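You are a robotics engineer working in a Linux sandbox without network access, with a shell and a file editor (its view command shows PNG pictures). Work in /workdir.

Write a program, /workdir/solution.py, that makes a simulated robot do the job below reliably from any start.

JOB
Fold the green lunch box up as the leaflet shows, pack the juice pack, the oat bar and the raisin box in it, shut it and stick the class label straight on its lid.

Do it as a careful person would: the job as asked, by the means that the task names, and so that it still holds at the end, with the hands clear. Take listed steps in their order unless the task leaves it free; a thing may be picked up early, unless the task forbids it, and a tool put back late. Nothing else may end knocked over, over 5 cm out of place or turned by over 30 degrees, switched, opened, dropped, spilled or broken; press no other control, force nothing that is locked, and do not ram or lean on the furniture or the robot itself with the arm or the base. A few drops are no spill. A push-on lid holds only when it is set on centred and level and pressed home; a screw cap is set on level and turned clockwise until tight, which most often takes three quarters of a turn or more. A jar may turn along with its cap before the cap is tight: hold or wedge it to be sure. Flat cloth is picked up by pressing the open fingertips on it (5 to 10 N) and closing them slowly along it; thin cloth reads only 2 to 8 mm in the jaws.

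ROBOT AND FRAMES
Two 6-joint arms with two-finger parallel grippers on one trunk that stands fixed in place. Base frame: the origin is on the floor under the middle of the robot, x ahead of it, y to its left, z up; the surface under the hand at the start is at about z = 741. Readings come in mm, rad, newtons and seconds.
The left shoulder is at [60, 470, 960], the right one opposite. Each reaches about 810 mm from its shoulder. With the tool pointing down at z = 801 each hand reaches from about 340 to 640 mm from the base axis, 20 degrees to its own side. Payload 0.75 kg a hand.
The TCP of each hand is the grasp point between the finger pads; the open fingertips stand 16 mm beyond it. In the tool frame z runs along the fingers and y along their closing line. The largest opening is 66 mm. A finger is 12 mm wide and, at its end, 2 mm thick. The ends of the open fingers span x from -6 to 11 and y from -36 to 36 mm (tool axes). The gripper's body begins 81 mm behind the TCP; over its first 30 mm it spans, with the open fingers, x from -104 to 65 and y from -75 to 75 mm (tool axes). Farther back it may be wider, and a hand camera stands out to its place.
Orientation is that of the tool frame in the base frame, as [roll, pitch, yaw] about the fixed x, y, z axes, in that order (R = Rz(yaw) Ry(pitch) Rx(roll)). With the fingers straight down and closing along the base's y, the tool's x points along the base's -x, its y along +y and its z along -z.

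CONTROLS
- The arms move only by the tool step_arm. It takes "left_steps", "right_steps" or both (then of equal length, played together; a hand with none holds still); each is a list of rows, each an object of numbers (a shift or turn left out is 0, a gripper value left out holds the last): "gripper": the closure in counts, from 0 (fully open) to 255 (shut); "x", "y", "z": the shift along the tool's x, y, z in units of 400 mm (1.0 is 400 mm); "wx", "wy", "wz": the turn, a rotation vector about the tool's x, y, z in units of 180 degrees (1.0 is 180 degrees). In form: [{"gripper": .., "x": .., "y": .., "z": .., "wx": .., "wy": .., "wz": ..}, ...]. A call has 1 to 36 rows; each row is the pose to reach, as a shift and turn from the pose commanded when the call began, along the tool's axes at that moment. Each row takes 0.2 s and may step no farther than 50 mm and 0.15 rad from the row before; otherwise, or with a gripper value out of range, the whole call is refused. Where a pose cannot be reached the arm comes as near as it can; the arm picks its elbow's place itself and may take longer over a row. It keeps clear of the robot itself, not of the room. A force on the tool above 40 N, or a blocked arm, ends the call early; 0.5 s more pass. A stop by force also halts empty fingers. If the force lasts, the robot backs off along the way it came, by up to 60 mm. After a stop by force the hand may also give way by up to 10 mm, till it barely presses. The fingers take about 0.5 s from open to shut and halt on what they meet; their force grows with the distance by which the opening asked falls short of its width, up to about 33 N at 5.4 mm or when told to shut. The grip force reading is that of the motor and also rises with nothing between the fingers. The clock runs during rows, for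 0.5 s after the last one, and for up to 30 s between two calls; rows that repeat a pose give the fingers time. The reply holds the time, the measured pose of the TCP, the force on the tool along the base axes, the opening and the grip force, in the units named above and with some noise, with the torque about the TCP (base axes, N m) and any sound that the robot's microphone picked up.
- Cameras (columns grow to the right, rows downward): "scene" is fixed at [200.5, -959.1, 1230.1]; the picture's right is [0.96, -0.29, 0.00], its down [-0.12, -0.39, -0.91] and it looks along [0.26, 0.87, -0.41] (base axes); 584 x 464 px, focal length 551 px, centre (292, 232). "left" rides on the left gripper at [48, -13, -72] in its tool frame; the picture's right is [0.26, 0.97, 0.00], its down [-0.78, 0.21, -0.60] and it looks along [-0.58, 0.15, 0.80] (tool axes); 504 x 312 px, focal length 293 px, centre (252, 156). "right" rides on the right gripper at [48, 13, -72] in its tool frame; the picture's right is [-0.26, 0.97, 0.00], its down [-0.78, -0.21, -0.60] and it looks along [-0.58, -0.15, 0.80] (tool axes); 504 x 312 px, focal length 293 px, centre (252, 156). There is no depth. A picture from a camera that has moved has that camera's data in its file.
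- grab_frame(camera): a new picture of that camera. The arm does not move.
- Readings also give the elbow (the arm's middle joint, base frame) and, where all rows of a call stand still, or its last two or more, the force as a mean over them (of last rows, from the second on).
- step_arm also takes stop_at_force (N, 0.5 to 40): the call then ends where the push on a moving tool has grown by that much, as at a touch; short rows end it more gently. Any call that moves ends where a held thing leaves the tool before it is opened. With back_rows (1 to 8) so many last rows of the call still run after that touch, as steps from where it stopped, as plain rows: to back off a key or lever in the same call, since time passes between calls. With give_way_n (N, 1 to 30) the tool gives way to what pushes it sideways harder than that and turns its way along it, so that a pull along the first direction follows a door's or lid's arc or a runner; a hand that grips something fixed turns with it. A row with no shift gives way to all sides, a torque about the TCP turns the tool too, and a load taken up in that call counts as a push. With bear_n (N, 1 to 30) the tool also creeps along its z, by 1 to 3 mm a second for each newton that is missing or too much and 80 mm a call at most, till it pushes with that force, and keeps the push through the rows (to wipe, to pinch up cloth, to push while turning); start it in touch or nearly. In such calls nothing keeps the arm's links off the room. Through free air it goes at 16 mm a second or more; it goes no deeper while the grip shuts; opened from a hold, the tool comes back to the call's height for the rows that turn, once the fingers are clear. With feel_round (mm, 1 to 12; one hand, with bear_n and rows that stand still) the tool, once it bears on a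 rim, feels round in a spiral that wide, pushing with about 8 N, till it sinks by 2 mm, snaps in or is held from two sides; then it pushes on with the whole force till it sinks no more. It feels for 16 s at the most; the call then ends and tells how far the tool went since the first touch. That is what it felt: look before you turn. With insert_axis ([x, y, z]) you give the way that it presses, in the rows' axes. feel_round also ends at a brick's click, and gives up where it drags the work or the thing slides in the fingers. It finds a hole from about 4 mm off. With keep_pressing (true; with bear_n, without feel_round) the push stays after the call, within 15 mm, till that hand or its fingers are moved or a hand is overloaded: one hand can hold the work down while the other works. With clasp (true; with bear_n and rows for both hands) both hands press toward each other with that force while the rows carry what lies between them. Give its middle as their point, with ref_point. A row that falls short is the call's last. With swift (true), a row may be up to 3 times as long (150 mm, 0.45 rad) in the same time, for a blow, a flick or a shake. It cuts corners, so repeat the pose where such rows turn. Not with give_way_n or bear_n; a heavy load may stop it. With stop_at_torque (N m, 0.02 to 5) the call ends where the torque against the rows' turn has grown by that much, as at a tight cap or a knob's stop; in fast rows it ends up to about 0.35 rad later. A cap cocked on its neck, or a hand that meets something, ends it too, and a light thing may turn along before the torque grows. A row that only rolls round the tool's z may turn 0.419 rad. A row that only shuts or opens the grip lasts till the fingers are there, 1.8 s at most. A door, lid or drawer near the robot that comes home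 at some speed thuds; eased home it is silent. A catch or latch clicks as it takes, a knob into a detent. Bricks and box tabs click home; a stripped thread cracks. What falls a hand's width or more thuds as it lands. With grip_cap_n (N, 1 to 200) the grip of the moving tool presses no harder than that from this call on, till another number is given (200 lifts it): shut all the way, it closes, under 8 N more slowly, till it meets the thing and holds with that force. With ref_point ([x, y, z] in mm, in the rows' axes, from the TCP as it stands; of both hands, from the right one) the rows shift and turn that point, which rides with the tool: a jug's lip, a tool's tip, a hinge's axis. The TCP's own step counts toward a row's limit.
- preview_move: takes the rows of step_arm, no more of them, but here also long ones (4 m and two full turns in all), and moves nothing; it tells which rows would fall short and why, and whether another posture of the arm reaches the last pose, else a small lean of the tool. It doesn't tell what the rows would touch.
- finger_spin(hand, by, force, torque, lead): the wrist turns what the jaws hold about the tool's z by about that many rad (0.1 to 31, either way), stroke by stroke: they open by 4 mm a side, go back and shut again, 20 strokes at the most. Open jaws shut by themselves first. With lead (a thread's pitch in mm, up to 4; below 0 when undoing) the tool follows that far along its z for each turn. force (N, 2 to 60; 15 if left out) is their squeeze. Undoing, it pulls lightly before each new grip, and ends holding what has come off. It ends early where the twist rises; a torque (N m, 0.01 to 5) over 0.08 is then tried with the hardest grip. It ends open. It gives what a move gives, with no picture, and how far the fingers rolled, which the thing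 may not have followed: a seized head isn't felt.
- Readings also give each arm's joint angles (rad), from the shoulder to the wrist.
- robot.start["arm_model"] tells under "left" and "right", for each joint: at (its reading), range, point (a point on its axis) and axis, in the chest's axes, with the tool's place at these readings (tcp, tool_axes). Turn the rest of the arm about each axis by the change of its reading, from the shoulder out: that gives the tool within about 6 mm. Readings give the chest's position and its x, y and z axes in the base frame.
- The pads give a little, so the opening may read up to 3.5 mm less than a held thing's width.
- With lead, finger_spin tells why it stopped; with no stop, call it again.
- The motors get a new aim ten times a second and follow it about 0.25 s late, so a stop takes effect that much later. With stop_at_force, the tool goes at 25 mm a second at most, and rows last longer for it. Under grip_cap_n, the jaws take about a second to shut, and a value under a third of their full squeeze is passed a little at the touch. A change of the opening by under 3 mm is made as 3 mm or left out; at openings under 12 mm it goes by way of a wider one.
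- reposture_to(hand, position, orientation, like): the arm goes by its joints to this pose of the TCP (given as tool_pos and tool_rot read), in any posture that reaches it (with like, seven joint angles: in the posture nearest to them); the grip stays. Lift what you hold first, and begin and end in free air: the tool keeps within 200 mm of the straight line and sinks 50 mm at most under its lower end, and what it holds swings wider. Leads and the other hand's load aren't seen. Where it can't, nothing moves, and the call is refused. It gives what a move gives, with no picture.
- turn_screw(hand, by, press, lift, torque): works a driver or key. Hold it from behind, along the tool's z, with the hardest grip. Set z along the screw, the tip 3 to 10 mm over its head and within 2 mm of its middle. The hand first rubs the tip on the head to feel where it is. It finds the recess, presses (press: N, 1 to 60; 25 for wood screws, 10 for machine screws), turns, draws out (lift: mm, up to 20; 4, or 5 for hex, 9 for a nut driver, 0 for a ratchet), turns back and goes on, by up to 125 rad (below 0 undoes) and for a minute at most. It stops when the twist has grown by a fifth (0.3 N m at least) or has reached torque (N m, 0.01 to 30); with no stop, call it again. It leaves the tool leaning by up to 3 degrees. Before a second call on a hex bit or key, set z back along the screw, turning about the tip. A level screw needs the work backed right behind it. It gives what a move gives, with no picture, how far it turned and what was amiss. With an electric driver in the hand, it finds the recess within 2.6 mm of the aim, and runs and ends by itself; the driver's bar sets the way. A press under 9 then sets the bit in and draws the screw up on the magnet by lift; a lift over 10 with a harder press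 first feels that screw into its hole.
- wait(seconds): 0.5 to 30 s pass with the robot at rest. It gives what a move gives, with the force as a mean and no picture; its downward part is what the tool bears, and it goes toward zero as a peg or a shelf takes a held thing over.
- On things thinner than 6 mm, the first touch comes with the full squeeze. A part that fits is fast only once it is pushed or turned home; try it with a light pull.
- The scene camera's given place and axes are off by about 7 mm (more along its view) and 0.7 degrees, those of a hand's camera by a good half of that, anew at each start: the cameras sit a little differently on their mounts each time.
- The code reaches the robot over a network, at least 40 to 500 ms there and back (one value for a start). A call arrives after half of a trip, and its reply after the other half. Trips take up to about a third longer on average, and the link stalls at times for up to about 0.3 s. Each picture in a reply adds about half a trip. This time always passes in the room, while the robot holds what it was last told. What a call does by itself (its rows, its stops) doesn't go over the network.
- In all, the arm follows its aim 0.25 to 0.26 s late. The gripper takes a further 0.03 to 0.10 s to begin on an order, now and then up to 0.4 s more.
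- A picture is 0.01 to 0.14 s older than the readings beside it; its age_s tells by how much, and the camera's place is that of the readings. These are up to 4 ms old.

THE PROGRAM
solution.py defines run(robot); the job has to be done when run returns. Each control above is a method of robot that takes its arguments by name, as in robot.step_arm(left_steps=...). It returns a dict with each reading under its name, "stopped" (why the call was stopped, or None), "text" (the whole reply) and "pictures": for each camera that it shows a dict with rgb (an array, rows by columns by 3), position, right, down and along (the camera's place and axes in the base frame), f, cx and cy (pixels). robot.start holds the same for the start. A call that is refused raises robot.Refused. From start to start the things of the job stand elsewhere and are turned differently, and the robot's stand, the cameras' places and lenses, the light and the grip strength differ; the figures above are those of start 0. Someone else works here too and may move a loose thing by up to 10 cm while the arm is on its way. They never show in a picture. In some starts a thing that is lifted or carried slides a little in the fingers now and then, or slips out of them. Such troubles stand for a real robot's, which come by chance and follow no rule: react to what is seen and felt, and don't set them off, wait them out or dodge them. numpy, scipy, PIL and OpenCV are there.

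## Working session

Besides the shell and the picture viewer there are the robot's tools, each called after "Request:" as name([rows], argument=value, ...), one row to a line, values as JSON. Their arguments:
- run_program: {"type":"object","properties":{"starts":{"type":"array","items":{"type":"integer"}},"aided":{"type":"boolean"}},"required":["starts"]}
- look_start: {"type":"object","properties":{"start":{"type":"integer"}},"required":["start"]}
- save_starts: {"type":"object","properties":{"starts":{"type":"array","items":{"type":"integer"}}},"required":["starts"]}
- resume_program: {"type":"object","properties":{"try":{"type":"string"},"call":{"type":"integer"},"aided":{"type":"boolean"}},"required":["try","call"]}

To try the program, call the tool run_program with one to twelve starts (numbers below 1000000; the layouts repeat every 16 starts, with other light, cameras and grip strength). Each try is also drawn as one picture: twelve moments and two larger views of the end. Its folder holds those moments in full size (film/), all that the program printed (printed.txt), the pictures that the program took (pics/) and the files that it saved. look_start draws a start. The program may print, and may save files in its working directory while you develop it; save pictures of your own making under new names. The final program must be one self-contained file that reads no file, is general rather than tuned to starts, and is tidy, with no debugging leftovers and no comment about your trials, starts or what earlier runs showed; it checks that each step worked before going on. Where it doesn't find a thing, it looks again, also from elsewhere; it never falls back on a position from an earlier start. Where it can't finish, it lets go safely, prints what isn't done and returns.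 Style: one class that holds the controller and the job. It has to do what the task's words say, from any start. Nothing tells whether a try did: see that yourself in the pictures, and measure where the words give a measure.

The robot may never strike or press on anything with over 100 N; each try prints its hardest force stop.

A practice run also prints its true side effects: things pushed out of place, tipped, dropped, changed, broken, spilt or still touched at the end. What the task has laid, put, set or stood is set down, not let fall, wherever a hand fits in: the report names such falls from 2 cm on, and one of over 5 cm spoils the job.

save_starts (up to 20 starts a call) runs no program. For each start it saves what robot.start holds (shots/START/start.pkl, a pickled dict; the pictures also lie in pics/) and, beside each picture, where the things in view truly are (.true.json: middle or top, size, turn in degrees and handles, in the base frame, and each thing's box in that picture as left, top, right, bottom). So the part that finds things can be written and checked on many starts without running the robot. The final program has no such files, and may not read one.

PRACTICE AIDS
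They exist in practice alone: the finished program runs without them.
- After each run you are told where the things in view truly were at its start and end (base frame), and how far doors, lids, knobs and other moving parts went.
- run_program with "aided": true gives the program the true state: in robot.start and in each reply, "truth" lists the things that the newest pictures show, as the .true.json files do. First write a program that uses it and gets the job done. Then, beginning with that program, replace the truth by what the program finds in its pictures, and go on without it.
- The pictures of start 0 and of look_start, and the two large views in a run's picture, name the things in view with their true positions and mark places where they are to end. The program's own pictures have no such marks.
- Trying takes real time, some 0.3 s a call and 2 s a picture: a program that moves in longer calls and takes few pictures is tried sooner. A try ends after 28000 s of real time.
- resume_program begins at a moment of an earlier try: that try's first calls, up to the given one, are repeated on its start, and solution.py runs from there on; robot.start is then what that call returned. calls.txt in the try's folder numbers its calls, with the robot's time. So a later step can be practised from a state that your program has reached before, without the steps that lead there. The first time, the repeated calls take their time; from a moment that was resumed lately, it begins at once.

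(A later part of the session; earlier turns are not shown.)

View /tmp/m.png

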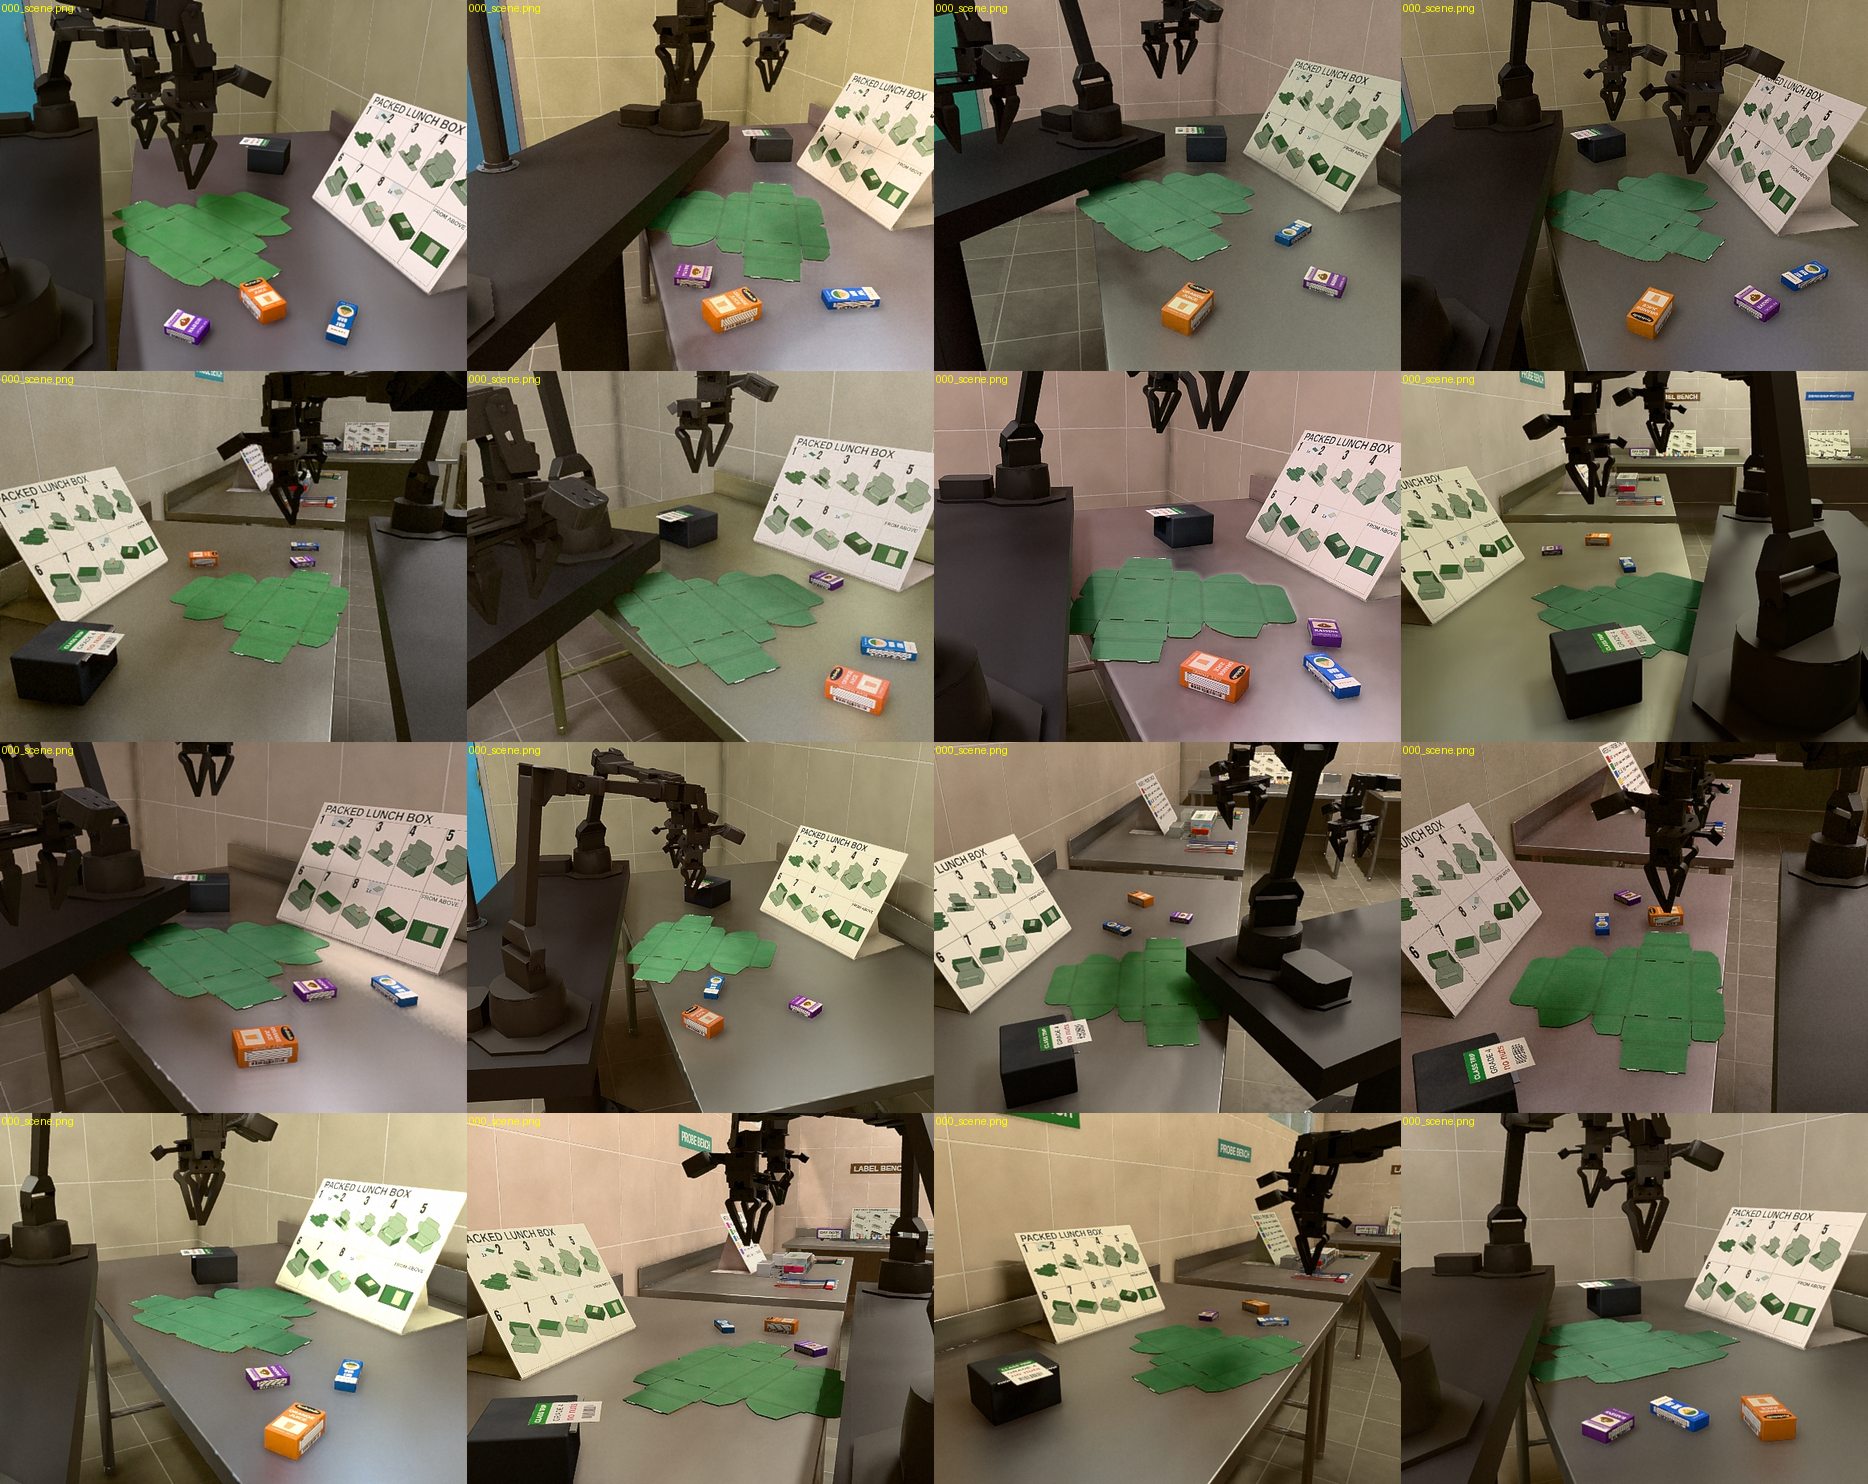

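```bash
cd /workdir; cat > dev/lay.py <<'E'
import sys,json,glob; sys.path.insert(0,'/workdir/dev')
from lib0 import *
HALF=np.array([(0,-101),(5.5,-102.5),(9.5,-106.5),(11,-112.8),(96.5,-112.7),(96.5,-110.6),(120.7,-109.1),(145.6,-95.2),(145.7,-61.5),(141,-56.7),(96.5,-57.9),(96.5,-56),(158.5,-55.3),(158.5,-51.5),(221,-48.3),(221.2,48.1),(158.5,51.3),(158.5,55.2),(96.5,56.1),(96.5,58.3),(141,56.6),(145.9,61.5),(146,94.8),(120.9,108.9),(96.5,110.7),(96.5,113.4),(88.5,113.9),(88.5,115.6),(102.1,120.5),(112.3,128),(122.8,139),(136.9,160.6),(136.9,194.8),(88.6,212.2),(88.5,219),(82.8,219),(82.6,254.1),(77,264.9),(65.8,271.3),(0,271.3)])
OUT=np.r_[HALF,(HALF*[-1,1])[::-1]]
TAB=[(-7,135),(31,279),(54,147),(14,157),(-1,120),(55,105),(12,164),(12,133),(52,226),(14,145),(54,136),(4,115),(15,194),(0,219),(-13,119),(12,211)]
def things(i):
    T={}
    for f in glob.glob(f'/workdir/shots/{i}/pics/*.true.json'):
        for t in json.load(open(f))['things']: T[t['name']]=t
    return T
if __name__=='__main__':
    ims=[]
    for i in range(16):
        T=things(i); im=np.full((290,480,3),255,np.uint8)
        px=lambda P:np.int32([[(1100-p[1])/4,(1000-p[0])/4] for p in P])
        def poly(P,t,col): cv2.polylines(im,[px((Rz(t['yaw'])[:2,:2]@np.array(P).T).T+t['centre'][:2])],True,col)
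        rect=lambda a,b:np.array([(-a,-b),(a,-b),(a,b),(-a,b)])/2
        b=T['green lunch box']; poly(OUT,b,(0,140,0)); poly(rect(196,108),b,(0,140,0))
        for n,c in (('juice pack',(0,120,255)),('oat bar',(255,0,0)),('raisin box',(160,0,160)),('class label',(0,0,255))):
            if n in T: poly(rect(*T[n]['size'][:2]),T[n],c)
        l=T['class label']; poly(rect(120,118)+[0,42.4],l,(0,0,0))
        cv2.polylines(im,[px([(170,590),(170,-590),(-100,-590),(-100,590)])],True,(80,80,80))
        a,d=TAB[i]; n=Rz(a)[:2,0];t=Rz(a)[:2,1];e=b['centre'][:2]-n*d
        for k in (0,490): cv2.polylines(im,[px([e+n*k-t*900,e+n*k+t*900])],False,(150,150,150))
        for y in (470,-470):
            for r in (3,300,550): cv2.circle(im,tuple(map(int,px([(60,y)])[0])),r//4,(200,200,255))
        cv2.putText(im,str(i),(5,20),0,.7,(0,0,0)); im[0]=0;im[:,0]=0; ims.append(im)
        print(i,[(k[:3],v['centre'][:2],v['yaw']) for k,v in T.items() if not k.startswith('green')])
    cv2.imwrite('/tmp/m.png',np.vstack([np.hstack(ims[k:k+4]) for k in range(0,16,4)]))
E
python3 dev/lay.py
```

```text
0 [('jui', [426.0, -389.0], 12.0), ('oat', [534.0, -466.0], 138.0), ('rai', [294.0, -412.0], 49.0), ('cla', [629.0, 252.0], -122.0)]
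1 [('jui', [401.0, -222.0], -45.0), ('oat', [571.0, -125.0], -66.0), ('rai', [315.0, -150.0], -80.0), ('cla', [277.0, 546.0], -69.0)]
2 [('jui', [600.0, 136.0], 6.0), ('oat', [619.0, 456.0], -6.0), ('rai', [730.0, 334.0], 98.0), ('cla', [176.0, 714.0], -53.0)]
3 [('jui', [376.0, -325.0], 147.0), ('oat', [660.0, -250.0], 114.0), ('rai', [551.0, -313.0], 36.0), ('cla', [263.0, 395.0], -63.0)]
4 [('jui', [627.0, -315.0], 110.0), ('oat', [361.0, -508.0], -81.0), ('rai', [355.0, -367.0], -63.0), ('cla', [623.0, 246.0], -86.0)]
5 [('jui', [641.0, 294.0], 80.0), ('oat', [676.0, 435.0], -83.0), ('rai', [539.0, 672.0], -116.0), ('cla', [126.0, 790.0], -24.0)]
6 [('jui', [361.0, -265.0], -130.0), ('oat', [516.0, -274.0], -173.0), ('rai', [562.0, -159.0], -17.0), ('cla', [399.0, 368.0], -76.0)]
7 [('jui', [551.0, -362.0], -81.0), ('oat', [403.0, -161.0], -156.0), ('rai', [657.0, -235.0], -66.0), ('cla', [281.0, 350.0], -56.0), ('lab', [316.0, 374.0], -56.0)]
8 [('jui', [539.0, 123.0], -56.0), ('oat', [674.0, 371.0], -138.0), ('rai', [554.0, 323.0], 130.0), ('cla', [126.0, 695.0], -65.0)]
9 [('jui', [376.0, -384.0], 44.0), ('oat', [415.0, -233.0], 161.0), ('rai', [605.0, -336.0], -137.0), ('cla', [421.0, 343.0], -42.0)]
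10 [('jui', [663.0, 507.0], -70.0), ('oat', [500.0, 650.0], 118.0), ('rai', [487.0, 450.0], 134.0), ('cla', [19.0, 917.0], -7.0)]
11 [('jui', [428.0, -304.0], -70.0), ('oat', [562.0, -238.0], -161.0), ('rai', [548.0, -399.0], 58.0), ('cla', [521.0, 297.0], -50.0)]
12 [('jui', [436.0, -248.0], -49.0), ('oat', [576.0, -106.0], 146.0), ('rai', [448.0, -85.0], 93.0), ('cla', [435.0, 546.0], -91.0)]
13 [('jui', [352.0, -359.0], -95.0), ('oat', [495.0, -327.0], 31.0), ('rai', [261.0, -193.0], 53.0), ('cla', [493.0, 400.0], -64.0)]
14 [('jui', [502.0, -405.0], -129.0), ('oat', [437.0, -281.0], -66.0), ('rai', [623.0, -279.0], -7.0), ('cla', [774.0, 368.0], -118.0)]
15 [('jui', [510.0, -333.0], -176.0), ('oat', [397.0, -297.0], 36.0), ('rai', [298.0, -324.0], 137.0), ('cla', [296.0, 337.0], -73.0)]
```

View /tmp/m.png

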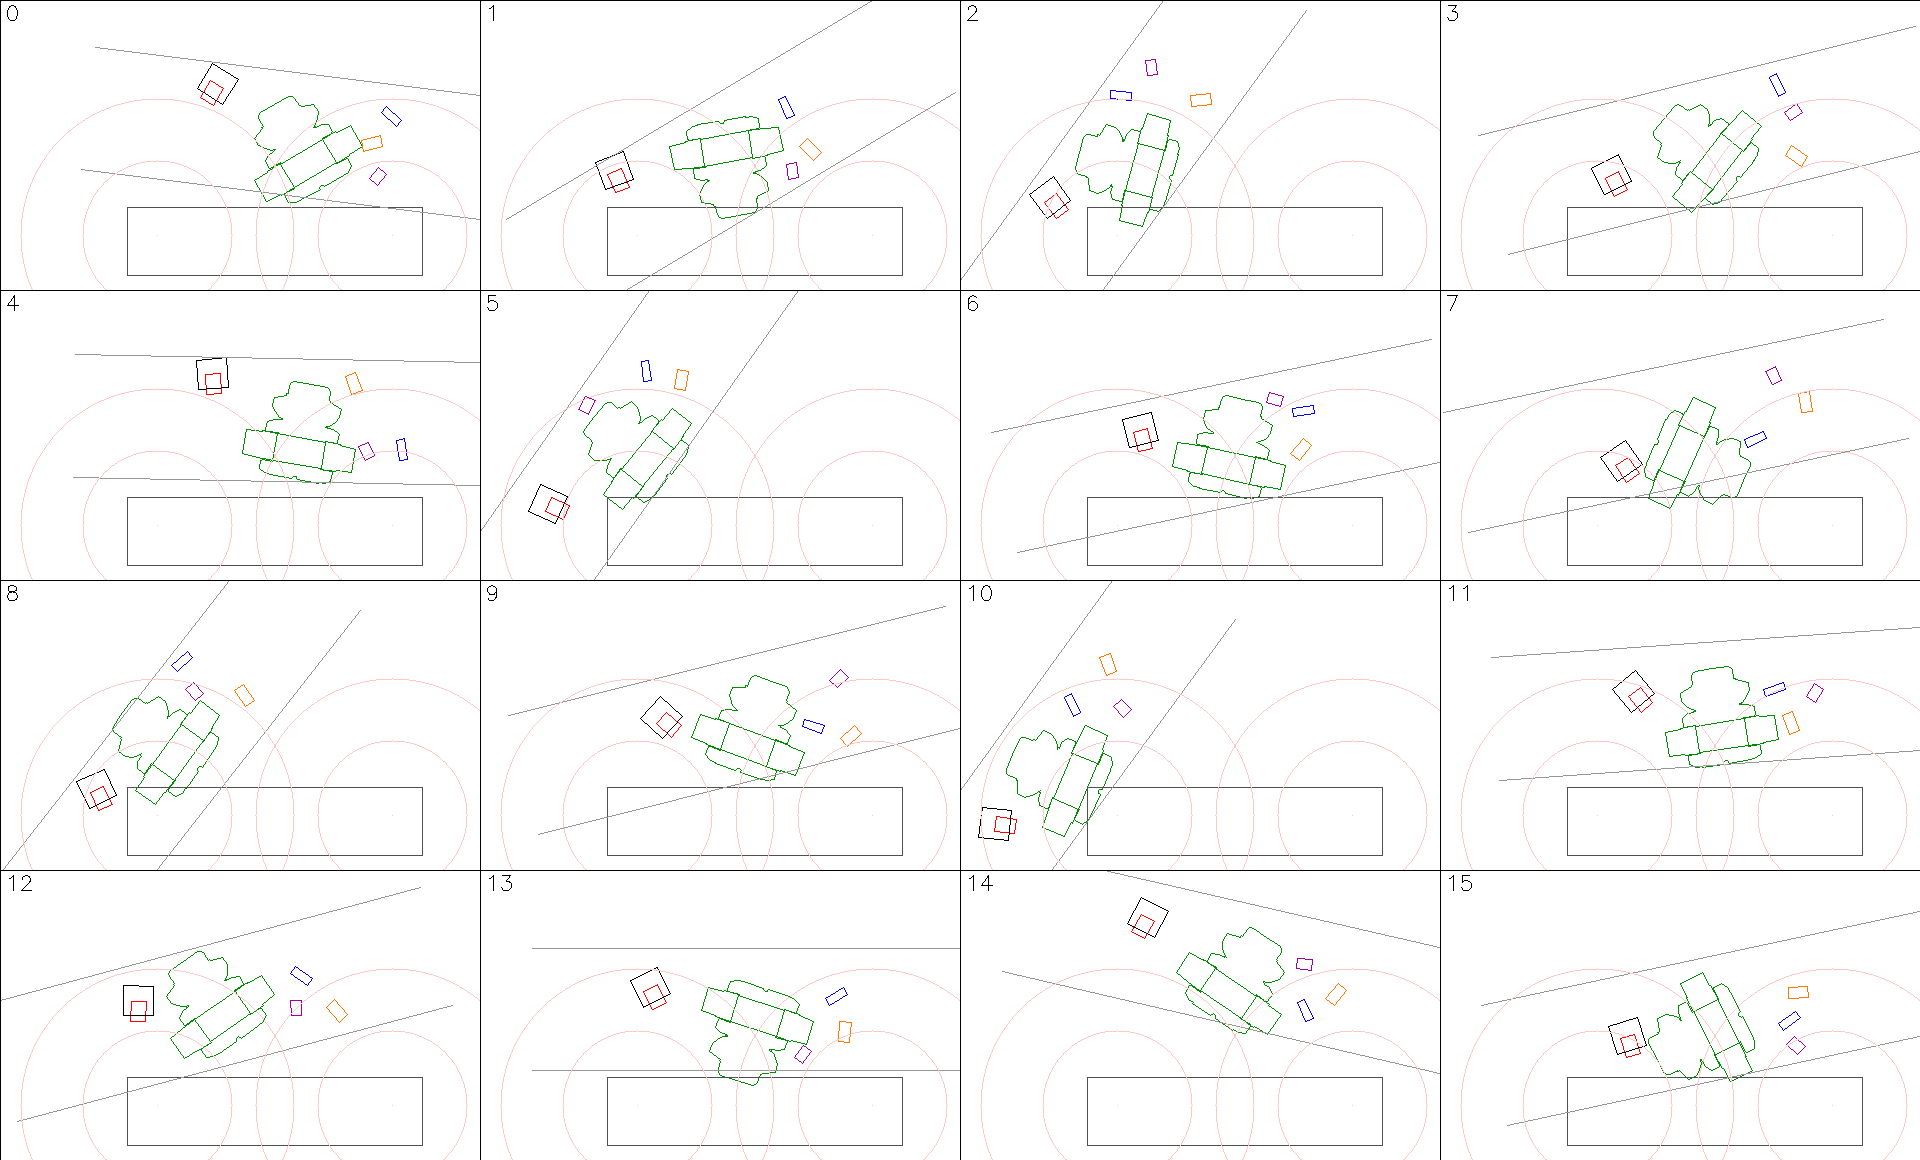

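```bash
cd /workdir; cat dev/lib0.py dev/lib1.py > solution.py; cat >> solution.py <<'E'
def run(robot):
    b=C(robot); rng=np.random.default_rng(1); D=[]
    b.sync('right',[300,-450,1000]); b.sync('left',[330,450,1000])
    for h in ('left','right'):
        sg=1 if h=='left' else -1
        for k in range(7):
            r=[250,330,400,470,540,380,480][k]; a=np.radians(rng.uniform(-25,-5)*sg)
            p=SH[h]*[1,1,0]+[r*np.cos(a),r*np.sin(a),900 if k else 930]
            R=Rz(rng.uniform(-90,90))@DOWN
            if k>4: R=Rx(rng.choice([-35,35]))@Ry(-20)@R; p[2]=940
            b.go(h,p,R,quiet=True); q=ik(h,*b.cmd[h],joints(b.last,h))
            for d,n in [(30,4),(3,1),(1,1),(0,1),(-4,1),(-4,1),(-4,1),(-4,1),(-4,1),(-4,1),(-4,1),(-4,1),(-1,1),(-30,4),(0,1),(6,1),(6,1),(6,1),(6,1),(6,1)]:
                P=[fk(h,q+d*.001*(i+1)/n) for i in range(n)]; q=q+d*.001
                L=b.path(h,P,quiet=True,hold=0 if d else 3)
                D.append((h,k,d,q,ik(h,*b.meas(h),q),L))
    pickle.dump(D,open('fr.pkl','wb'))
E
```

```text
(no output)
```

Request:
run_program(starts=[11,14])

```text
start 11: the program ran to its end; ended at 308 s after 296 calls; force stops 0; side effects: none; picture: runs/013_start11/film.png
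truly, at the start (base frame, mm): green lunch box middle [377.0, -28.0, 735.0], turned -81.0 degrees; juice pack middle [428.0, -304.0, 749.0], turned -70.0 degrees; green lunch box inside top [381.0, -27.0, 737.0], turned -81.0 degrees; oat bar middle [562.0, -238.0, 742.0], turned -161.0 degrees; raisin box middle [548.0, -399.0, 743.0], turned 58.0 degrees; class label middle [521.0, 297.0, 809.0], turned -50.0 degrees; green lunch box left outer wall middle [357.0, 98.0, 735.0], turned to -0.0 degrees (shut 90.0, open 0.0); green lunch box left wall top middle [352.0, 130.0, 735.0], turned to 0.0 degrees (shut 90.0, open 0.0); green lunch box left inner wall middle [347.0, 161.0, 735.0], turned to 0.0 degrees (shut 90.0, open 0.0); green lunch box left front ear middle [278.0, 77.0, 735.0], turned to -0.0 degrees (shut 90.0, open 0.0); green lunch box right inner wall middle [406.0, -217.0, 735.0], turned to 0.0 degrees (shut 90.0, open 0.0); green lunch box left back ear middle [439.0, 102.0, 735.0], turned to 0.0 degrees (shut 90.0, open 0.0); green lunch box right wall top middle [401.0, -186.0, 735.0], turned to 0.0 degrees (shut 90.0, open 0.0); green lunch box front wall middle [295.0, -41.0, 735.0], turned to 0.0 degrees (shut 90.0, open 0.0); green lunch box right outer wall middle [396.0, -154.0, 735.0], turned to -0.0 degrees (shut 90.0, open 0.0); green lunch box right front ear middle [314.0, -158.0, 735.0], turned to -0.0 degrees (shut 90.0, open 0.0)
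truly, at the end (base frame, mm): green lunch box middle [377.0, -28.0, 735.0], turned -81.0 degrees; juice pack middle [428.0, -304.0, 749.0], turned -70.0 degrees; green lunch box inside top [381.0, -27.0, 737.0], turned -81.0 degrees; oat bar middle [562.0, -238.0, 742.0], turned -161.0 degrees; raisin box middle [548.0, -399.0, 743.0], turned 58.0 degrees; class label middle [521.0, 297.0, 809.0], turned -50.0 degrees; label feeder middle [554.0, 324.0, 771.0], turned -50.0 degrees; green lunch box right inner wall middle [406.0, -217.0, 735.0], turned to 0.0 degrees (shut 90.0, open 0.0); green lunch box right wall top middle [401.0, -186.0, 735.0], turned to 0.0 degrees (shut 90.0, open 0.0); green lunch box right back ear middle [476.0, -132.0, 735.0], turned to 0.0 degrees (shut 90.0, open 0.0); green lunch box right outer wall middle [396.0, -154.0, 735.0], turned to -0.0 degrees (shut 90.0, open 0.0); green lunch box right lid wing middle [557.0, -109.0, 735.0], turned to 0.0 degrees (shut 90.0, open 0.0); green lunch box right front ear middle [314.0, -158.0, 735.0], turned to -0.0 degrees (shut 90.0, open 0.0); green lunch box left lid wing middle [523.0, 105.0, 735.0], turned to 0.0 degrees (shut 90.0, open 0.0); green lunch box back wall middle [459.0, -15.0, 735.0], turned to -0.0 degrees (shut 90.0, open 0.0); green lunch box left inner wall middle [347.0, 161.0, 735.0], turned to 0.0 degrees (shut 90.0, open 0.0)
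truly, parts that move: green lunch box left outer wall turns from 90 (shut) to 0 (open) degrees: -0 at the start, -0 to -0 on the way, -0 at the end; green lunch box left wall top turns from 90 (shut) to 0 (open) degrees: 0 at the start, 0 to 0 on the way, 0 at the end; green lunch box left inner wall turns from 90 (shut) to 0 (open) degrees: 0 at the start, 0 to 0 on the way, 0 at the end; green lunch box left front ear turns from 90 (shut) to 0 (open) degrees: -0 at the start, -0 to -0 on the way, -0 at the end; green lunch box right inner wall turns from 90 (shut) to 0 (open) degrees: 0 at the start, 0 to 0 on the way, 0 at the end; green lunch box left back ear turns from 90 (shut) to 0 (open) degrees: 0 at the start, 0 to 0 on the way, 0 at the end; green lunch box right wall top turns from 90 (shut) to 0 (open) degrees: 0 at the start, 0 to 0 on the way, 0 at the end; green lunch box front wall turns from 90 (shut) to 0 (open) degrees: 0 at the start, 0 to 0 on the way, 0 at the end

start 14: the program ran to its end; ended at 304 s after 296 calls; force stops 0; side effects: none; picture: runs/013_start14/film.png
truly, at the start (base frame, mm): green lunch box middle [506.0, 25.0, 741.0], turned -124.0 degrees; juice pack middle [502.0, -405.0, 754.0], turned -129.0 degrees; green lunch box inside top [509.0, 23.0, 742.0], turned -124.0 degrees; oat bar middle [437.0, -281.0, 748.0], turned -66.0 degrees; raisin box middle [623.0, -279.0, 748.0], turned -7.0 degrees; class label middle [774.0, 368.0, 814.0], turned -118.0 degrees; green lunch box right front ear middle [372.0, -28.0, 741.0], turned to -0.0 degrees (shut 90.0, open 0.0); green lunch box front wall middle [437.0, 71.0, 741.0], turned to 0.0 degrees (shut 90.0, open 0.0); green lunch box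 right outer wall middle [435.0, -81.0, 741.0], turned to -0.0 degrees (shut 90.0, open 0.0); green lunch box right inner wall middle [399.0, -134.0, 741.0], turned to 0.0 degrees (shut 90.0, open 0.0); green lunch box right wall top middle [417.0, -108.0, 741.0], turned to 0.0 degrees (shut 90.0, open 0.0); green lunch box left front ear middle [505.0, 169.0, 741.0], turned to -0.0 degrees (shut 90.0, open 0.0); green lunch box right back ear middle [507.0, -119.0, 741.0], turned to 0.0 degrees (shut 90.0, open 0.0); green lunch box back wall middle [575.0, -22.0, 741.0], turned to -0.0 degrees (shut 90.0, open 0.0); green lunch box left outer wall middle [577.0, 131.0, 741.0], turned to -0.0 degrees (shut 90.0, open 0.0); green lunch box right lid wing middle [582.0, -157.0, 741.0], turned to 0.0 degrees (shut 90.0, open 0.0)
truly, at the end (base frame, mm): green lunch box middle [506.0, 25.0, 741.0], turned -124.0 degrees; juice pack middle [502.0, -405.0, 754.0], turned -129.0 degrees; green lunch box inside top [509.0, 23.0, 742.0], turned -124.0 degrees; oat bar middle [437.0, -281.0, 748.0], turned -66.0 degrees; raisin box middle [623.0, -279.0, 748.0], turned -7.0 degrees; class label middle [774.0, 368.0, 814.0], turned -118.0 degrees; green lunch box right lid wing middle [582.0, -157.0, 741.0], turned to 0.0 degrees (shut 90.0, open 0.0); green lunch box right back ear middle [507.0, -119.0, 741.0], turned to 0.0 degrees (shut 90.0, open 0.0); green lunch box right inner wall middle [399.0, -134.0, 741.0], turned to 0.0 degrees (shut 90.0, open 0.0); green lunch box right wall top middle [417.0, -108.0, 741.0], turned to 0.0 degrees (shut 90.0, open 0.0); green lunch box left front ear middle [505.0, 169.0, 741.0], turned to -0.0 degrees (shut 90.0, open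 0.0); green lunch box left inner wall middle [613.0, 184.0, 741.0], turned to 0.0 degrees (shut 90.0, open 0.0); green lunch box right outer wall middle [435.0, -81.0, 741.0], turned to -0.0 degrees (shut 90.0, open 0.0); green lunch box left wall top middle [595.0, 157.0, 741.0], turned to 0.0 degrees (shut 90.0, open 0.0); green lunch box left outer wall middle [577.0, 131.0, 741.0], turned to -0.0 degrees (shut 90.0, open 0.0); green lunch box lid middle [642.0, -67.0, 741.0], turned to -0.0 degrees (shut 90.0, open 0.0)
truly, parts that move: green lunch box right front ear turns from 90 (shut) to 0 (open) degrees: -0 at the start, -0 to -0 on the way, -0 at the end; green lunch box front wall turns from 90 (shut) to 0 (open) degrees: 0 at the start, 0 to 0 on the way, 0 at the end; green lunch box right outer wall turns from 90 (shut) to 0 (open) degrees: -0 at the start, -0 to -0 on the way, -0 at the end; green lunch box right inner wall turns from 90 (shut) to 0 (open) degrees: 0 at the start, 0 to 0 on the way, 0 at the end; green lunch box right wall top turns from 90 (shut) to 0 (open) degrees: 0 at the start, 0 to 0 on the way, 0 at the end; green lunch box left front ear turns from 90 (shut) to 0 (open) degrees: -0 at the start, -0 to -0 on the way, -0 at the end; green lunch box right back ear turns from 90 (shut) to 0 (open) degrees: 0 at the start, 0 to 0 on the way, 0 at the end; green lunch box back wall turns from 90 (shut) to 0 (open) degrees: -0 at the start, -0 to -0 on the way, -0 at the end
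```

```bash
cd /workdir; cat > dev/fr4.py <<'E'
import sys; sys.path.insert(0,'/workdir/dev')
from lib0 import *
def chain(h,q):
    W=rz(q[0]); e=SH[h]+W@ry(q[1]+OFF)[:,2]*L1; F=W@ry(q[1]+q[2]); w=e+F[:,2]*L2
    G=F@rz(q[3]);R=G@ry(q[4])@rz(q[5]); t=w+R[:,2]*L3
    ax=np.array([[0,0,1],W[:,1],W[:,1],F[:,2],G[:,1],R[:,2]]);pt=np.array([SH[h],SH[h],e,e,w,w])
    return np.cross(ax,t-pt)/1000,ax
if __name__=='__main__':
  for st in (11,14):
    D=pickle.load(open(f'/workdir/runs/013_start{st}/fr.pkl','rb'))
    for h,k,d,qc,qm,L in D:
        J,ax=chain(h,qm); tau=J@L[h+'_contact_force']+ax@L[h+'_torque']
        if h=='left' and k==3: print(d,(qc-qm)*1000,tau*10)
    for h in ('left','right'):
      for k in range(7):
        E=np.array([(qc-qm)*1000 for hh,kk,d,qc,qm,L in D if hh==h and kk==k])
        print(h,k,'half',(E[1]-E[12])/2,(E[0]-E[13])/2,'mid',(E[1]+E[12])/2)
E
python3 dev/fr4.py
```

```text
30 [ 2.9 -6.7 -5.6  0.2  7.6  4.8] [ 1.6 -7.2  4.3  0.8  4.7 -0.2]
3 [ 1.7 -6.8 -2.5  2.5  6.7  3.9] [-1.  -8.1 -3.  -0.3 -0.4  0. ]
1 [ 3.2 -6.2 -3.6  3.   7.2  5.5] [-1.1 -9.5 -8.2 -0.3 -1.7 -0.2]
0 [ 3.2 -6.2 -3.6  3.   7.2  5.5] [ 0.5 -9.3 -2.8  0.6  1.7 -0.2]
-4 [ -1.4 -10.   -8.    1.7   1.    0.1] [-1.7 -3.6  2.2 -1.   3.6 -0.3]
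-4 [ -3.4 -14.  -12.3   2.4  -1.5  -3.4] [-2.8  5.9 14.  -0.8  9.3  0.2]
-4 [ -3.7 -18.  -12.6   1.6  -4.6  -6.8] [-0.8 11.  17.   0.2  9.3  0.3]
-4 [ -0.4 -22.8 -14.1  -2.5  -3.3  -3.4] [ 0.5  9.7 10.7  0.   5.3  0.1]
-4 [ -2.5 -26.7 -13.7   0.9  -0.7   1. ] [ 2.6 16.7 15.3  2.   4.   0.2]
-4 [ -4.  -30.6 -13.6   1.2  -4.4  -0. ] [-0.5 21.  14.   0.9  2.5  0.2]
-4 [ -2.7 -34.6 -10.7  -1.1  -6.5  -1.3] [-0.8 16.9  7.6  0.7 -0.5  0.6]
-4 [ -2.5 -36.7  -7.8  -3.1  -7.3  -3.9] [ 2.3 19.7  1.6  1.7 -6.3  0.3]
-1 [ -2.2 -34.8  -9.7  -3.1  -4.5  -2.9] [ 1.9 18.   8.9  1.6 -1.6  0.3]
-30 [ -0.2 -31.4 -15.8  -3.9  -2.    3.4] [ 1.4 15.6 -0.1  1.4 -5.2  0.3]
0 [  0.4 -31.8 -15.2  -2.9  -2.3   3.6] [ 2.8 19.2  5.2  1.7 -3.2 -0.3]
6 [  1.5 -26.7  -7.9   2.7  -1.7   6. ] [ 2.2 15.1 12.   0.1  0.6 -0.6]
6 [  0.9 -20.   -2.9   3.2  -0.2  -0.6] [-0.9 -0.  -4.6 -0.9 -5.3 -0.4]
6 [ -1.  -14.6  -2.    5.4   4.9  -1.1] [  2.8  -5.4 -15.6   0.4 -10.2  -0.2]
6 [ 0.8 -8.3  2.2  5.7  1.9  4.7] [  1.4 -12.5 -12.1  -0.3  -5.   -0.4]
6 [-1.8 -7.6  1.9  5.8  1.  -3.8] [ 1.6 -7.6 -1.7 -0.3  0.8 -0.2]
left 0 half [2.2 7.3 7.3 1.5 3.1 0.7] [1.1 9.1 7.4 1.9 1.7 0.4] mid [-2.5 -8.1 -3.4  1.  -4.7 -0.8]
left 1 half [ 2.9 11.   5.3  0.2  1.9  3.9] [ 1.9 11.9  3.   4.8  4.8 -0.5] mid [ -0.5 -12.4  -7.2  -1.5   0.7   2.3]
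left 2 half [ 1.2 13.2  3.7  3.5  4.2  0.9] [ 1.9 13.   6.1  4.3  4.1 -0.3] mid [ -0.1 -17.5  -4.4   1.6  -1.5   1.1]
left 3 half [ 2.  14.   3.6  2.8  5.6  3.4] [ 1.5 12.4  5.1  2.   4.8  0.7] mid [ -0.2 -20.8  -6.1  -0.3   1.1   0.5]
left 4 half [ 2.4 12.8  6.8 -0.5  1.7  1.4] [ 0.7 18.4  3.2  3.7  7.1  4.3] mid [  1.1 -25.6  -0.    1.8  -3.1   0.9]
left 5 half [ 5.3 13.3  2.7 -0.   3.   6.6] [ 2.  15.2  2.3  0.6  8.6  4.9] mid [  0.6 -14.7  -5.4   6.7  -0.6   0.7]
left 6 half [ 2.1 13.5  3.   5.   5.  -1.4] [ 0.4 14.9  1.7  7.1  6.8 -0.7] mid [  0.  -16.9  -3.   -4.1  -2.8   4.5]
right 0 half [2.3 7.7 6.4 2.2 2.  4.1] [ 4.9  3.6 10.6  1.5  3.1  4. ] mid [-2.4 -7.6 -7.7  2.4  2.5 -2.1]
right 1 half [ 2.4  7.2  7.5 -1.2  3.   1.3] [3.4 8.4 8.4 1.2 4.7 5.5] mid [ -1.1 -13.6  -4.8   1.6  -1.4  -2.9]
right 2 half [ 3.2 12.2  5.9  1.6  0.9  3.3] [ 3.  14.4  4.4  0.9  3.3  4. ] mid [ -2.6 -14.   -7.5   1.5  -1.   -3.3]
right 3 half [ 2.3 15.9  3.1  3.7  5.3  1.4] [ 1.4 15.9  3.4  4.8  4.8  3.1] mid [  1.1 -18.9  -8.   -0.4   1.2   2.4]
right 4 half [ 5.  16.2 -0.9  0.5  4.9  4.5] [ 3.3 19.2 -0.2  1.8  9.   3.8] mid [  0.7 -25.2  -5.6   1.9   0.1   3. ]
right 5 half [ 1.8 14.   5.5  2.8  4.1 -2.9] [ 4.6 11.4  6.9  0.8  2.4  5.7] mid [ -2.  -11.9  -5.5   7.9  -2.9  -4.5]
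right 6 half [ 2.6 15.3  6.7  2.1  1.2  0.9] [ 1.4 13.5  8.   3.2  1.8  1.4] mid [ -0.6 -19.  -10.4  -1.9   0.3  -0.4]
30 [ 4.5 -2.6 -0.9  4.3  3.3  3.9] [  2.1 -15.4 -12.8  -0.1  -2.9  -0.4]
3 [ 5.3 -1.4 -4.4  2.6  3.2  4.3] [-3.2 -9.5 -3.8 -1.3 -0.  -0.1]
1 [ 5.4 -2.4 -5.2  2.6  3.   4.8] [ 0.4 -1.5  6.6 -0.1  4.6 -0. ]
0 [ 3.  -4.5 -6.5  4.2  5.1  2. ] [ 1.4 -3.3  8.1  0.6  6.6 -0.1]
-4 [-0.8 -9.4 -9.  -0.1 -1.4 -1.8] [ 1.9  3.9 18.5  1.4 12.7  0.4]
-4 [ -3.3 -13.3 -10.9  -1.2  -3.   -7.1] [ 0.5 11.8 24.3  1.  13.6  0.6]
-4 [ -1.7 -17.9  -7.5  -1.9  -2.2  -1.7] [ 1.8  9.9 15.7  1.6  8.2  0.5]
-4 [ -2.7 -21.4 -11.2  -3.9  -4.4  -1.4] [ 1.3 10.9 17.8  0.4 10.1 -0.2]
-4 [ -4.3 -24.6 -10.2   0.6  -4.2  -5.8] [-0.2 13.8 17.3  1.1  6.9  0.5]
-4 [ -2.6 -28.5 -12.3  -3.7  -1.2  -4. ] [ 0.1 14.9  9.5  1.   1.3  0.3]
-4 [ -0.8 -33.   -4.4  -4.4  -6.9  -3.5] [ 2.4 15.9  6.3  2.2 -3.2  0.4]
-4 [ -1.4 -37.2  -5.3  -3.6 -11.4  -5.7] [ 1.5 18.2  5.3  1.7 -4.1  0.2]
-1 [ -1.7 -38.3  -6.5  -3.8 -11.2   2.8] [ 3.7 18.   4.7  2.4 -3.   0.3]
-30 [ -1.9 -35.6 -10.5  -3.9  -6.3  -7.2] [-0.6 20.3  7.2  1.1 -2.6  0.6]
0 [ -1.9 -35.7  -9.7  -3.9  -7.1  -7.3] [ 1.6 17.8  4.4  1.6 -3.8  0.2]
6 [  3.6 -29.7  -5.1   2.4   3.5   2.1] [  0.5   0.8 -23.4  -0.3 -17.8  -0.2]
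6 [  2.2 -23.   -0.8   1.5   3.9   0.3] [  0.3  -1.7 -12.1  -1.  -10.   -0.5]
6 [  0.6 -18.2  -3.    3.4   2.7   1.2] [ -6.1  -9.  -20.7  -3.9 -10.7  -0.7]
6 [  2.7 -10.4  -5.3   1.9   6.9   6. ] [  1.2 -10.8 -15.7  -0.1  -7.8  -0.1]
6 [ 2.8 -4.5 -5.8  1.7  6.2  1.3] [  1.5 -11.  -12.5  -0.2  -4.9  -0.5]
left 0 half [-1.1  8.3  6.1  2.5  4.  -2.1] [ 3.  10.5  5.4  3.4  5.5  2.6] mid [ 1.4 -5.3 -8.3 -0.3 -0.2  2.7]
left 1 half [1.8 8.3 5.8 2.3 1.9 0.1] [4.5 9.6 8.1 4.  3.4 6.1] mid [  2.2 -13.7  -5.4   3.3  -1.6   3.9]
left 2 half [ 2.8 13.3  5.7  4.   2.1  0.8] [ 4.3 13.8  6.6  3.1  5.3  4.2] mid [  0.7 -15.5  -4.6   0.6  -1.3  -3.1]
left 3 half [ 3.5 18.4  1.   3.2  7.2  0.8] [ 3.2 16.5  4.8  4.1  4.8  5.6] mid [  1.8 -19.9  -5.5  -0.6  -4.    3.5]
left 4 half [ 2.5 16.2 -0.9  1.8  4.7  4.3] [ 1.3 12.4  7.9  4.   0.9  2.3] mid [  1.3 -30.    1.3   0.   -5.9   1.7]
left 5 half [ 0.3 10.3  6.4  4.   5.  -1.4] [ 3.9 12.7  4.5  2.7  7.1  2.7] mid [  1.1 -14.8  -5.3   3.3  -1.2   0.5]
left 6 half [ 3.4 14.2  2.9  6.9  7.   1.6] [ 2.6 13.8  3.1  6.1  6.3 -1.3] mid [  0.8 -17.1  -6.7  -2.8   2.3   3. ]
right 0 half [1.4 7.6 5.1 4.1 6.2 3.2] [4.5 8.6 3.9 2.2 9.4 6.4] mid [-1.2 -6.2 -8.3  0.   2.8 -0.8]
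right 1 half [2.8 9.4 8.2 2.  2.4 1.9] [ 2.   8.8  8.8  2.   3.9 -0.3] mid [ -0.6 -13.1  -4.3   0.4  -1.3   1.1]
right 2 half [ 2.6 13.   2.9  1.3  4.7  1.4] [ 2.6 10.2  5.9  0.6  3.8  4.7] mid [  1.6 -15.2  -6.9   0.5  -3.9   2.8]
right 3 half [ 0.  14.7  3.6  4.   2.1 -0.4] [ 0.3 16.5  3.6  5.   5.5  2.4] mid [  0.6 -18.1  -8.2  -1.2  -0.8   1.7]
right 4 half [ 3.4 18.5 -1.5  1.3  4.5  3.8] [ 2.3 18.6  3.3  4.7  4.6  5.8] mid [  0.7 -22.5  -4.7   0.3   0.5   4.4]
right 5 half [-0.7  9.4  7.   2.4  4.5 -2.2] [ 3.6 11.5  4.9 -2.9  6.   3. ] mid [  1.1 -11.   -7.8   6.1  -1.4  -1.1]
right 6 half [ 3.2 15.8  1.9  2.2  7.5  2.7] [ 4.5 13.9  7.9  0.6  5.2  3.9] mid [  1.4 -17.5 -11.1  -3.4   4.8  -0.8]
```

```bash
cd /workdir; cat > dev/fr5.py <<'E'
from fr4 import *
D=pickle.load(open(f'/workdir/runs/013_start14/fr.pkl','rb'))
for h,k,d,qc,qm,L in D:
    if h=='left' and k==3: print(d,(qc-joints(L,h))*1000,(qm-joints(L,h))*1000,L[h+'_tool_pos'],L[h+'_tool_rot'],L[h+'_joint angles'])
print(L['text'])
E
python3 dev/fr5.py
```

```text
30 [ 4.6 -2.1 -0.3  6.   2.   1.8] [ 0.1  0.5  0.6  1.7 -1.3 -2.1] [510.1, 419.8, 876.9] [3.133, -0.093, 2.847] [0.122, 0.497, 0.0, 1.482, -0.024, 1.253, -0.166]
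3 [ 5.6 -1.1 -4.3  2.   5.   2.8] [ 0.3  0.3  0.1 -0.6  1.8 -1.5] [507.5, 422.0, 874.5] [3.131, -0.105, 2.845] [0.12, 0.499, 0.0, 1.489, -0.031, 1.253, -0.168]
1 [ 5.6 -4.1 -3.3  3.   2.   2.8] [ 0.2 -1.7  1.9  0.4 -1.  -2. ] [506.6, 422.7, 873.2] [3.131, -0.11, 2.845] [0.119, 0.503, 0.0, 1.489, -0.031, 1.257, -0.169]
0 [ 3.6 -5.1 -3.3  3.   2.   0.8] [ 0.6 -0.7  3.1 -1.2 -3.1 -1.1] [506.5, 423.5, 871.9] [3.133, -0.111, 2.845] [0.117, 0.504, 0.0, 1.489, -0.031, 1.257, -0.171]
-4 [-0.4 -9.1 -7.3 -1.  -2.  -3.2] [ 0.4  0.3  1.7 -0.9 -0.6 -1.4] [506.4, 423.5, 871.9] [3.133, -0.113, 2.845] [0.117, 0.504, 0.0, 1.489, -0.031, 1.257, -0.171]
-4 [ -2.4 -13.1  -9.3  -2.   -4.   -7.2] [ 0.8  0.2  1.6 -0.8 -1.  -0. ] [507.4, 422.1, 872.4] [3.135, -0.108, 2.843] [0.119, 0.504, 0.0, 1.487, -0.028, 1.255, -0.171]
-4 [ -1.4 -17.1  -6.3  -2.   -3.   -1.2] [ 0.3  0.8  1.2 -0.1 -0.8  0.6] [510.3, 418.6, 873.9] [3.135, -0.096, 2.848] [0.124, 0.504, 0.0, 1.48, -0.024, 1.25, -0.161]
-4 [ -3.4 -21.1 -10.3  -3.   -5.   -3.2] [-0.7  0.3  0.8  0.9 -0.6 -1.7] [510.6, 416.8, 874.2] [3.136, -0.093, 2.85] [0.126, 0.504, 0.0, 1.48, -0.021, 1.248, -0.159]
-4 [ -4.4 -25.1  -9.3  -2.   -5.   -7.2] [-0.1 -0.5  0.9 -2.6 -0.8 -1.3] [512.7, 413.8, 875.7] [-3.141, -0.082, 2.85] [0.129, 0.504, 0.0, 1.475, -0.016, 1.244, -0.159]
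-4 [ -3.4 -29.1  -9.3  -4.   -2.   -6.2] [-0.8 -0.7  2.9 -0.3 -0.8 -2.1] [514.4, 411.0, 876.2] [3.14, -0.073, 2.85] [0.134, 0.504, 0.0, 1.471, -0.014, 1.237, -0.154]
-4 [ -0.4 -33.1  -3.3  -4.   -8.   -4.2] [ 0.4 -0.2  1.1  0.4 -1.1 -0.7] [517.3, 407.3, 879.1] [-3.142, -0.063, 2.85] [0.141, 0.504, 0.0, 1.461, -0.01, 1.239, -0.148]
-4 [ -2.4 -37.1  -3.3  -3.  -12.   -5.2] [-1.   0.1  1.9  0.6 -0.6  0.5] [517.8, 404.7, 879.8] [-3.138, -0.06, 2.85] [0.143, 0.504, 0.0, 1.457, -0.005, 1.239, -0.145]
-1 [ -1.4 -38.1  -4.3  -4.  -11.    2.8] [ 0.3  0.2  2.2 -0.2  0.2  0.1] [517.9, 404.2, 879.7] [-3.138, -0.059, 2.859] [0.145, 0.504, 0.0, 1.457, -0.005, 1.237, -0.136]
-30 [ -1.4 -35.1 -10.3  -5.   -7.   -6.2] [ 0.5  0.5  0.2 -1.1 -0.7  1.1] [531.7, 382.1, 902.3] [-3.122, 0.037, 2.86] [0.175, 0.471, 0.0, 1.433, 0.024, 1.203, -0.115]
0 [ -1.4 -35.1 -10.3  -5.   -7.   -6.2] [ 0.5  0.6 -0.7 -1.1  0.1  1.1] [531.8, 382.1, 902.5] [-3.122, 0.037, 2.86] [0.175, 0.471, 0.0, 1.433, 0.024, 1.203, -0.115]
6 [  4.6 -29.1  -6.3   1.    3.    1.8] [ 1.   0.6 -1.2 -1.4 -0.4 -0.2] [532.3, 382.2, 902.1] [-3.122, 0.04, 2.864] [0.175, 0.471, 0.0, 1.435, 0.024, 1.199, -0.113]
6 [  1.6 -23.1  -0.3   0.    2.    0.8] [-0.6 -0.1  0.5 -1.5 -1.9  0.5] [531.6, 387.2, 901.9] [-3.128, 0.033, 2.861] [0.166, 0.471, 0.0, 1.435, 0.017, 1.206, -0.12]
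6 [  0.6 -17.1  -2.3   5.    1.   -0.2] [ 0.   1.1  0.7  1.6 -1.6 -1.3] [528.4, 392.2, 898.9] [-3.13, 0.016, 2.862] [0.159, 0.471, 0.0, 1.443, 0.016, 1.213, -0.127]
6 [  2.6 -11.1  -3.3   2.    5.    5.8] [-0.2 -0.7  1.9  0.1 -1.9 -0.2] [526.2, 395.8, 897.4] [-3.136, 0.007, 2.862] [0.155, 0.471, 0.0, 1.45, 0.007, 1.215, -0.127]
6 [ 3.6 -5.1 -4.3  1.   4.   0.8] [ 0.8 -0.6  1.5 -0.7 -2.1 -0.4] [523.5, 400.2, 895.5] [-3.14, -0.007, 2.855] [0.15, 0.471, 0.0, 1.457, 0.0, 1.222, -0.138]
t: 303.6
left_tool_pos: [533.0, 391.8, 935.8]
left_tool_rot: [-2.765, 0.585, 2.75]
left_contact_force: [-0.2, 0.0, 0.9]
left_torque: [0.0, -0.19, 0.16]
left_gripper_width: 66.1
left_gripper_force: 0.0
left_joint angles: [-0.07, 0.288, 0.0, 1.77, 0.794, 0.899, -1.03]
left_elbow: [202.1, 480.0, 1231.1]
right_tool_pos: [504.4, -292.4, 935.5]
right_tool_rot: [-2.742, -0.581, -1.67]
right_contact_force: [-1.0, -0.7, 1.2]
right_torque: [0.08, -0.14, 0.2]
right_gripper_width: 66.1
right_gripper_force: 0.1
right_joint angles: [0.649, 0.489, 0.0, 1.449, -0.71, 1.349, -0.73]
right_elbow: [214.2, -353.1, 1197.1]
right joints allow a turn about the tool's z of: [3.665, -2.269]
chest position: [0.0, 0.0, 959.9]
chest axes: [[1.0, 0.0, 0.0], [0.0, 1.0, 0.0], [0.0, 0.0, 1.0]]
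```

```bash
cd /workdir; cat > dev/fr5.py <<'E'
from fr4 import *
from scipy.optimize import least_squares
np.set_printoptions(precision=2)
def grav(q):
    W=rz(q[0]); e=W@ry(q[1]+OFF)[:,2]*L1; F=W@ry(q[1]+q[2]); w=e+F[:,2]*L2
    G=F@rz(q[3]);R=G@ry(q[4])@rz(q[5])
    ax=np.array([[0,0,1],W[:,1],W[:,1],F[:,2],G[:,1],R[:,2]]);pt=np.array([0*e,0*e,e,e,w,w])
    ms=[(.8,e*.7,1),(.8,(e+w)/2,2),(.75,w+R@A(-10,0,85),5)]
    return np.array([sum(np.cross(c-pt[j],[0,0,-9.81*m])@ax[j] for m,c,k in ms if k>=j) for j in range(6)])/1000
X=[]
for st in (11,14):
    D=pickle.load(open(f'/workdir/runs/013_start{st}/fr.pkl','rb'))
    for i,(h,k,d,qc,qm,L) in enumerate(D):
        if i%20 in (0,1,2,11,12,13): X.append((np.sign(d),grav(qc),(qc-joints(L,h))*1000,chain(h,qc)[0],i%20))
s=np.array([x[0] for x in X]);T=np.array([x[1] for x in X]);E=np.array([x[2] for x in X]);Rs=[]
for j in range(6):
    M=np.c_[s,s*abs(T[:,j]),T[:,j]]; c=np.linalg.lstsq(M,E[:,j],rcond=None)[0]; Rs.append(E[:,j]-M@c); print(j,c,np.std(Rs[-1]),abs(T[:,j]).max())
Rs=np.array(Rs).T; P=np.array([r@x[3] for r,x in zip(Rs,X)]); print(P.std(0))
for k in (0,1,2,11,12,13): m=np.array([x[4]==k for x in X]); print(k,Rs[m].mean(0),P[m].mean(0),P[m].std(0))
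E
python3 dev/fr5.py
```

```text
0 [2.46 0.   0.  ] 2.048777542516674 0.0
1 [ 3.61  1.58 -2.89] 2.3744119648966766 8.426814382012202
2 [26.71 -7.23 -2.03] 3.346204040022202 3.449956313259209
3 [  2.46  -0.11 -15.03] 2.408109140899127 0.36352233277570073
4 [ 3.8   7.49 -1.51] 2.9082623357640607 0.158401161285273
5 [  2.56 -27.2  -58.94] 3.196884542736091 0.045416779940149546
[0.72 0.74 0.91]
0 [ 0.16  0.66  0.46  1.2  -0.63  0.91] [-0.1   0.26 -0.47] [0.59 0.77 0.79]
1 [ 0.02 -0.05 -0.03  0.5  -1.37  0.29] [ 0.27  0.11 -0.03] [0.66 0.71 0.9 ]
2 [-0.01 -0.65 -0.51  0.67 -2.06  0.22] [0.51 0.18 0.3 ] [0.69 0.84 0.8 ]
11 [-0.05 -0.17  0.63  0.68 -1.32  0.6 ] [ 0.04  0.16 -0.11] [0.66 0.66 0.82]
12 [ 0.56  0.04  1.32  1.01 -1.28  1.64] [-0.11  0.4  -0.38] [0.54 0.69 0.85]
13 [-0.34  0.09 -2.03  0.69 -1.47 -0.82] [0.85 0.1  0.61] [0.65 0.72 0.79]
```

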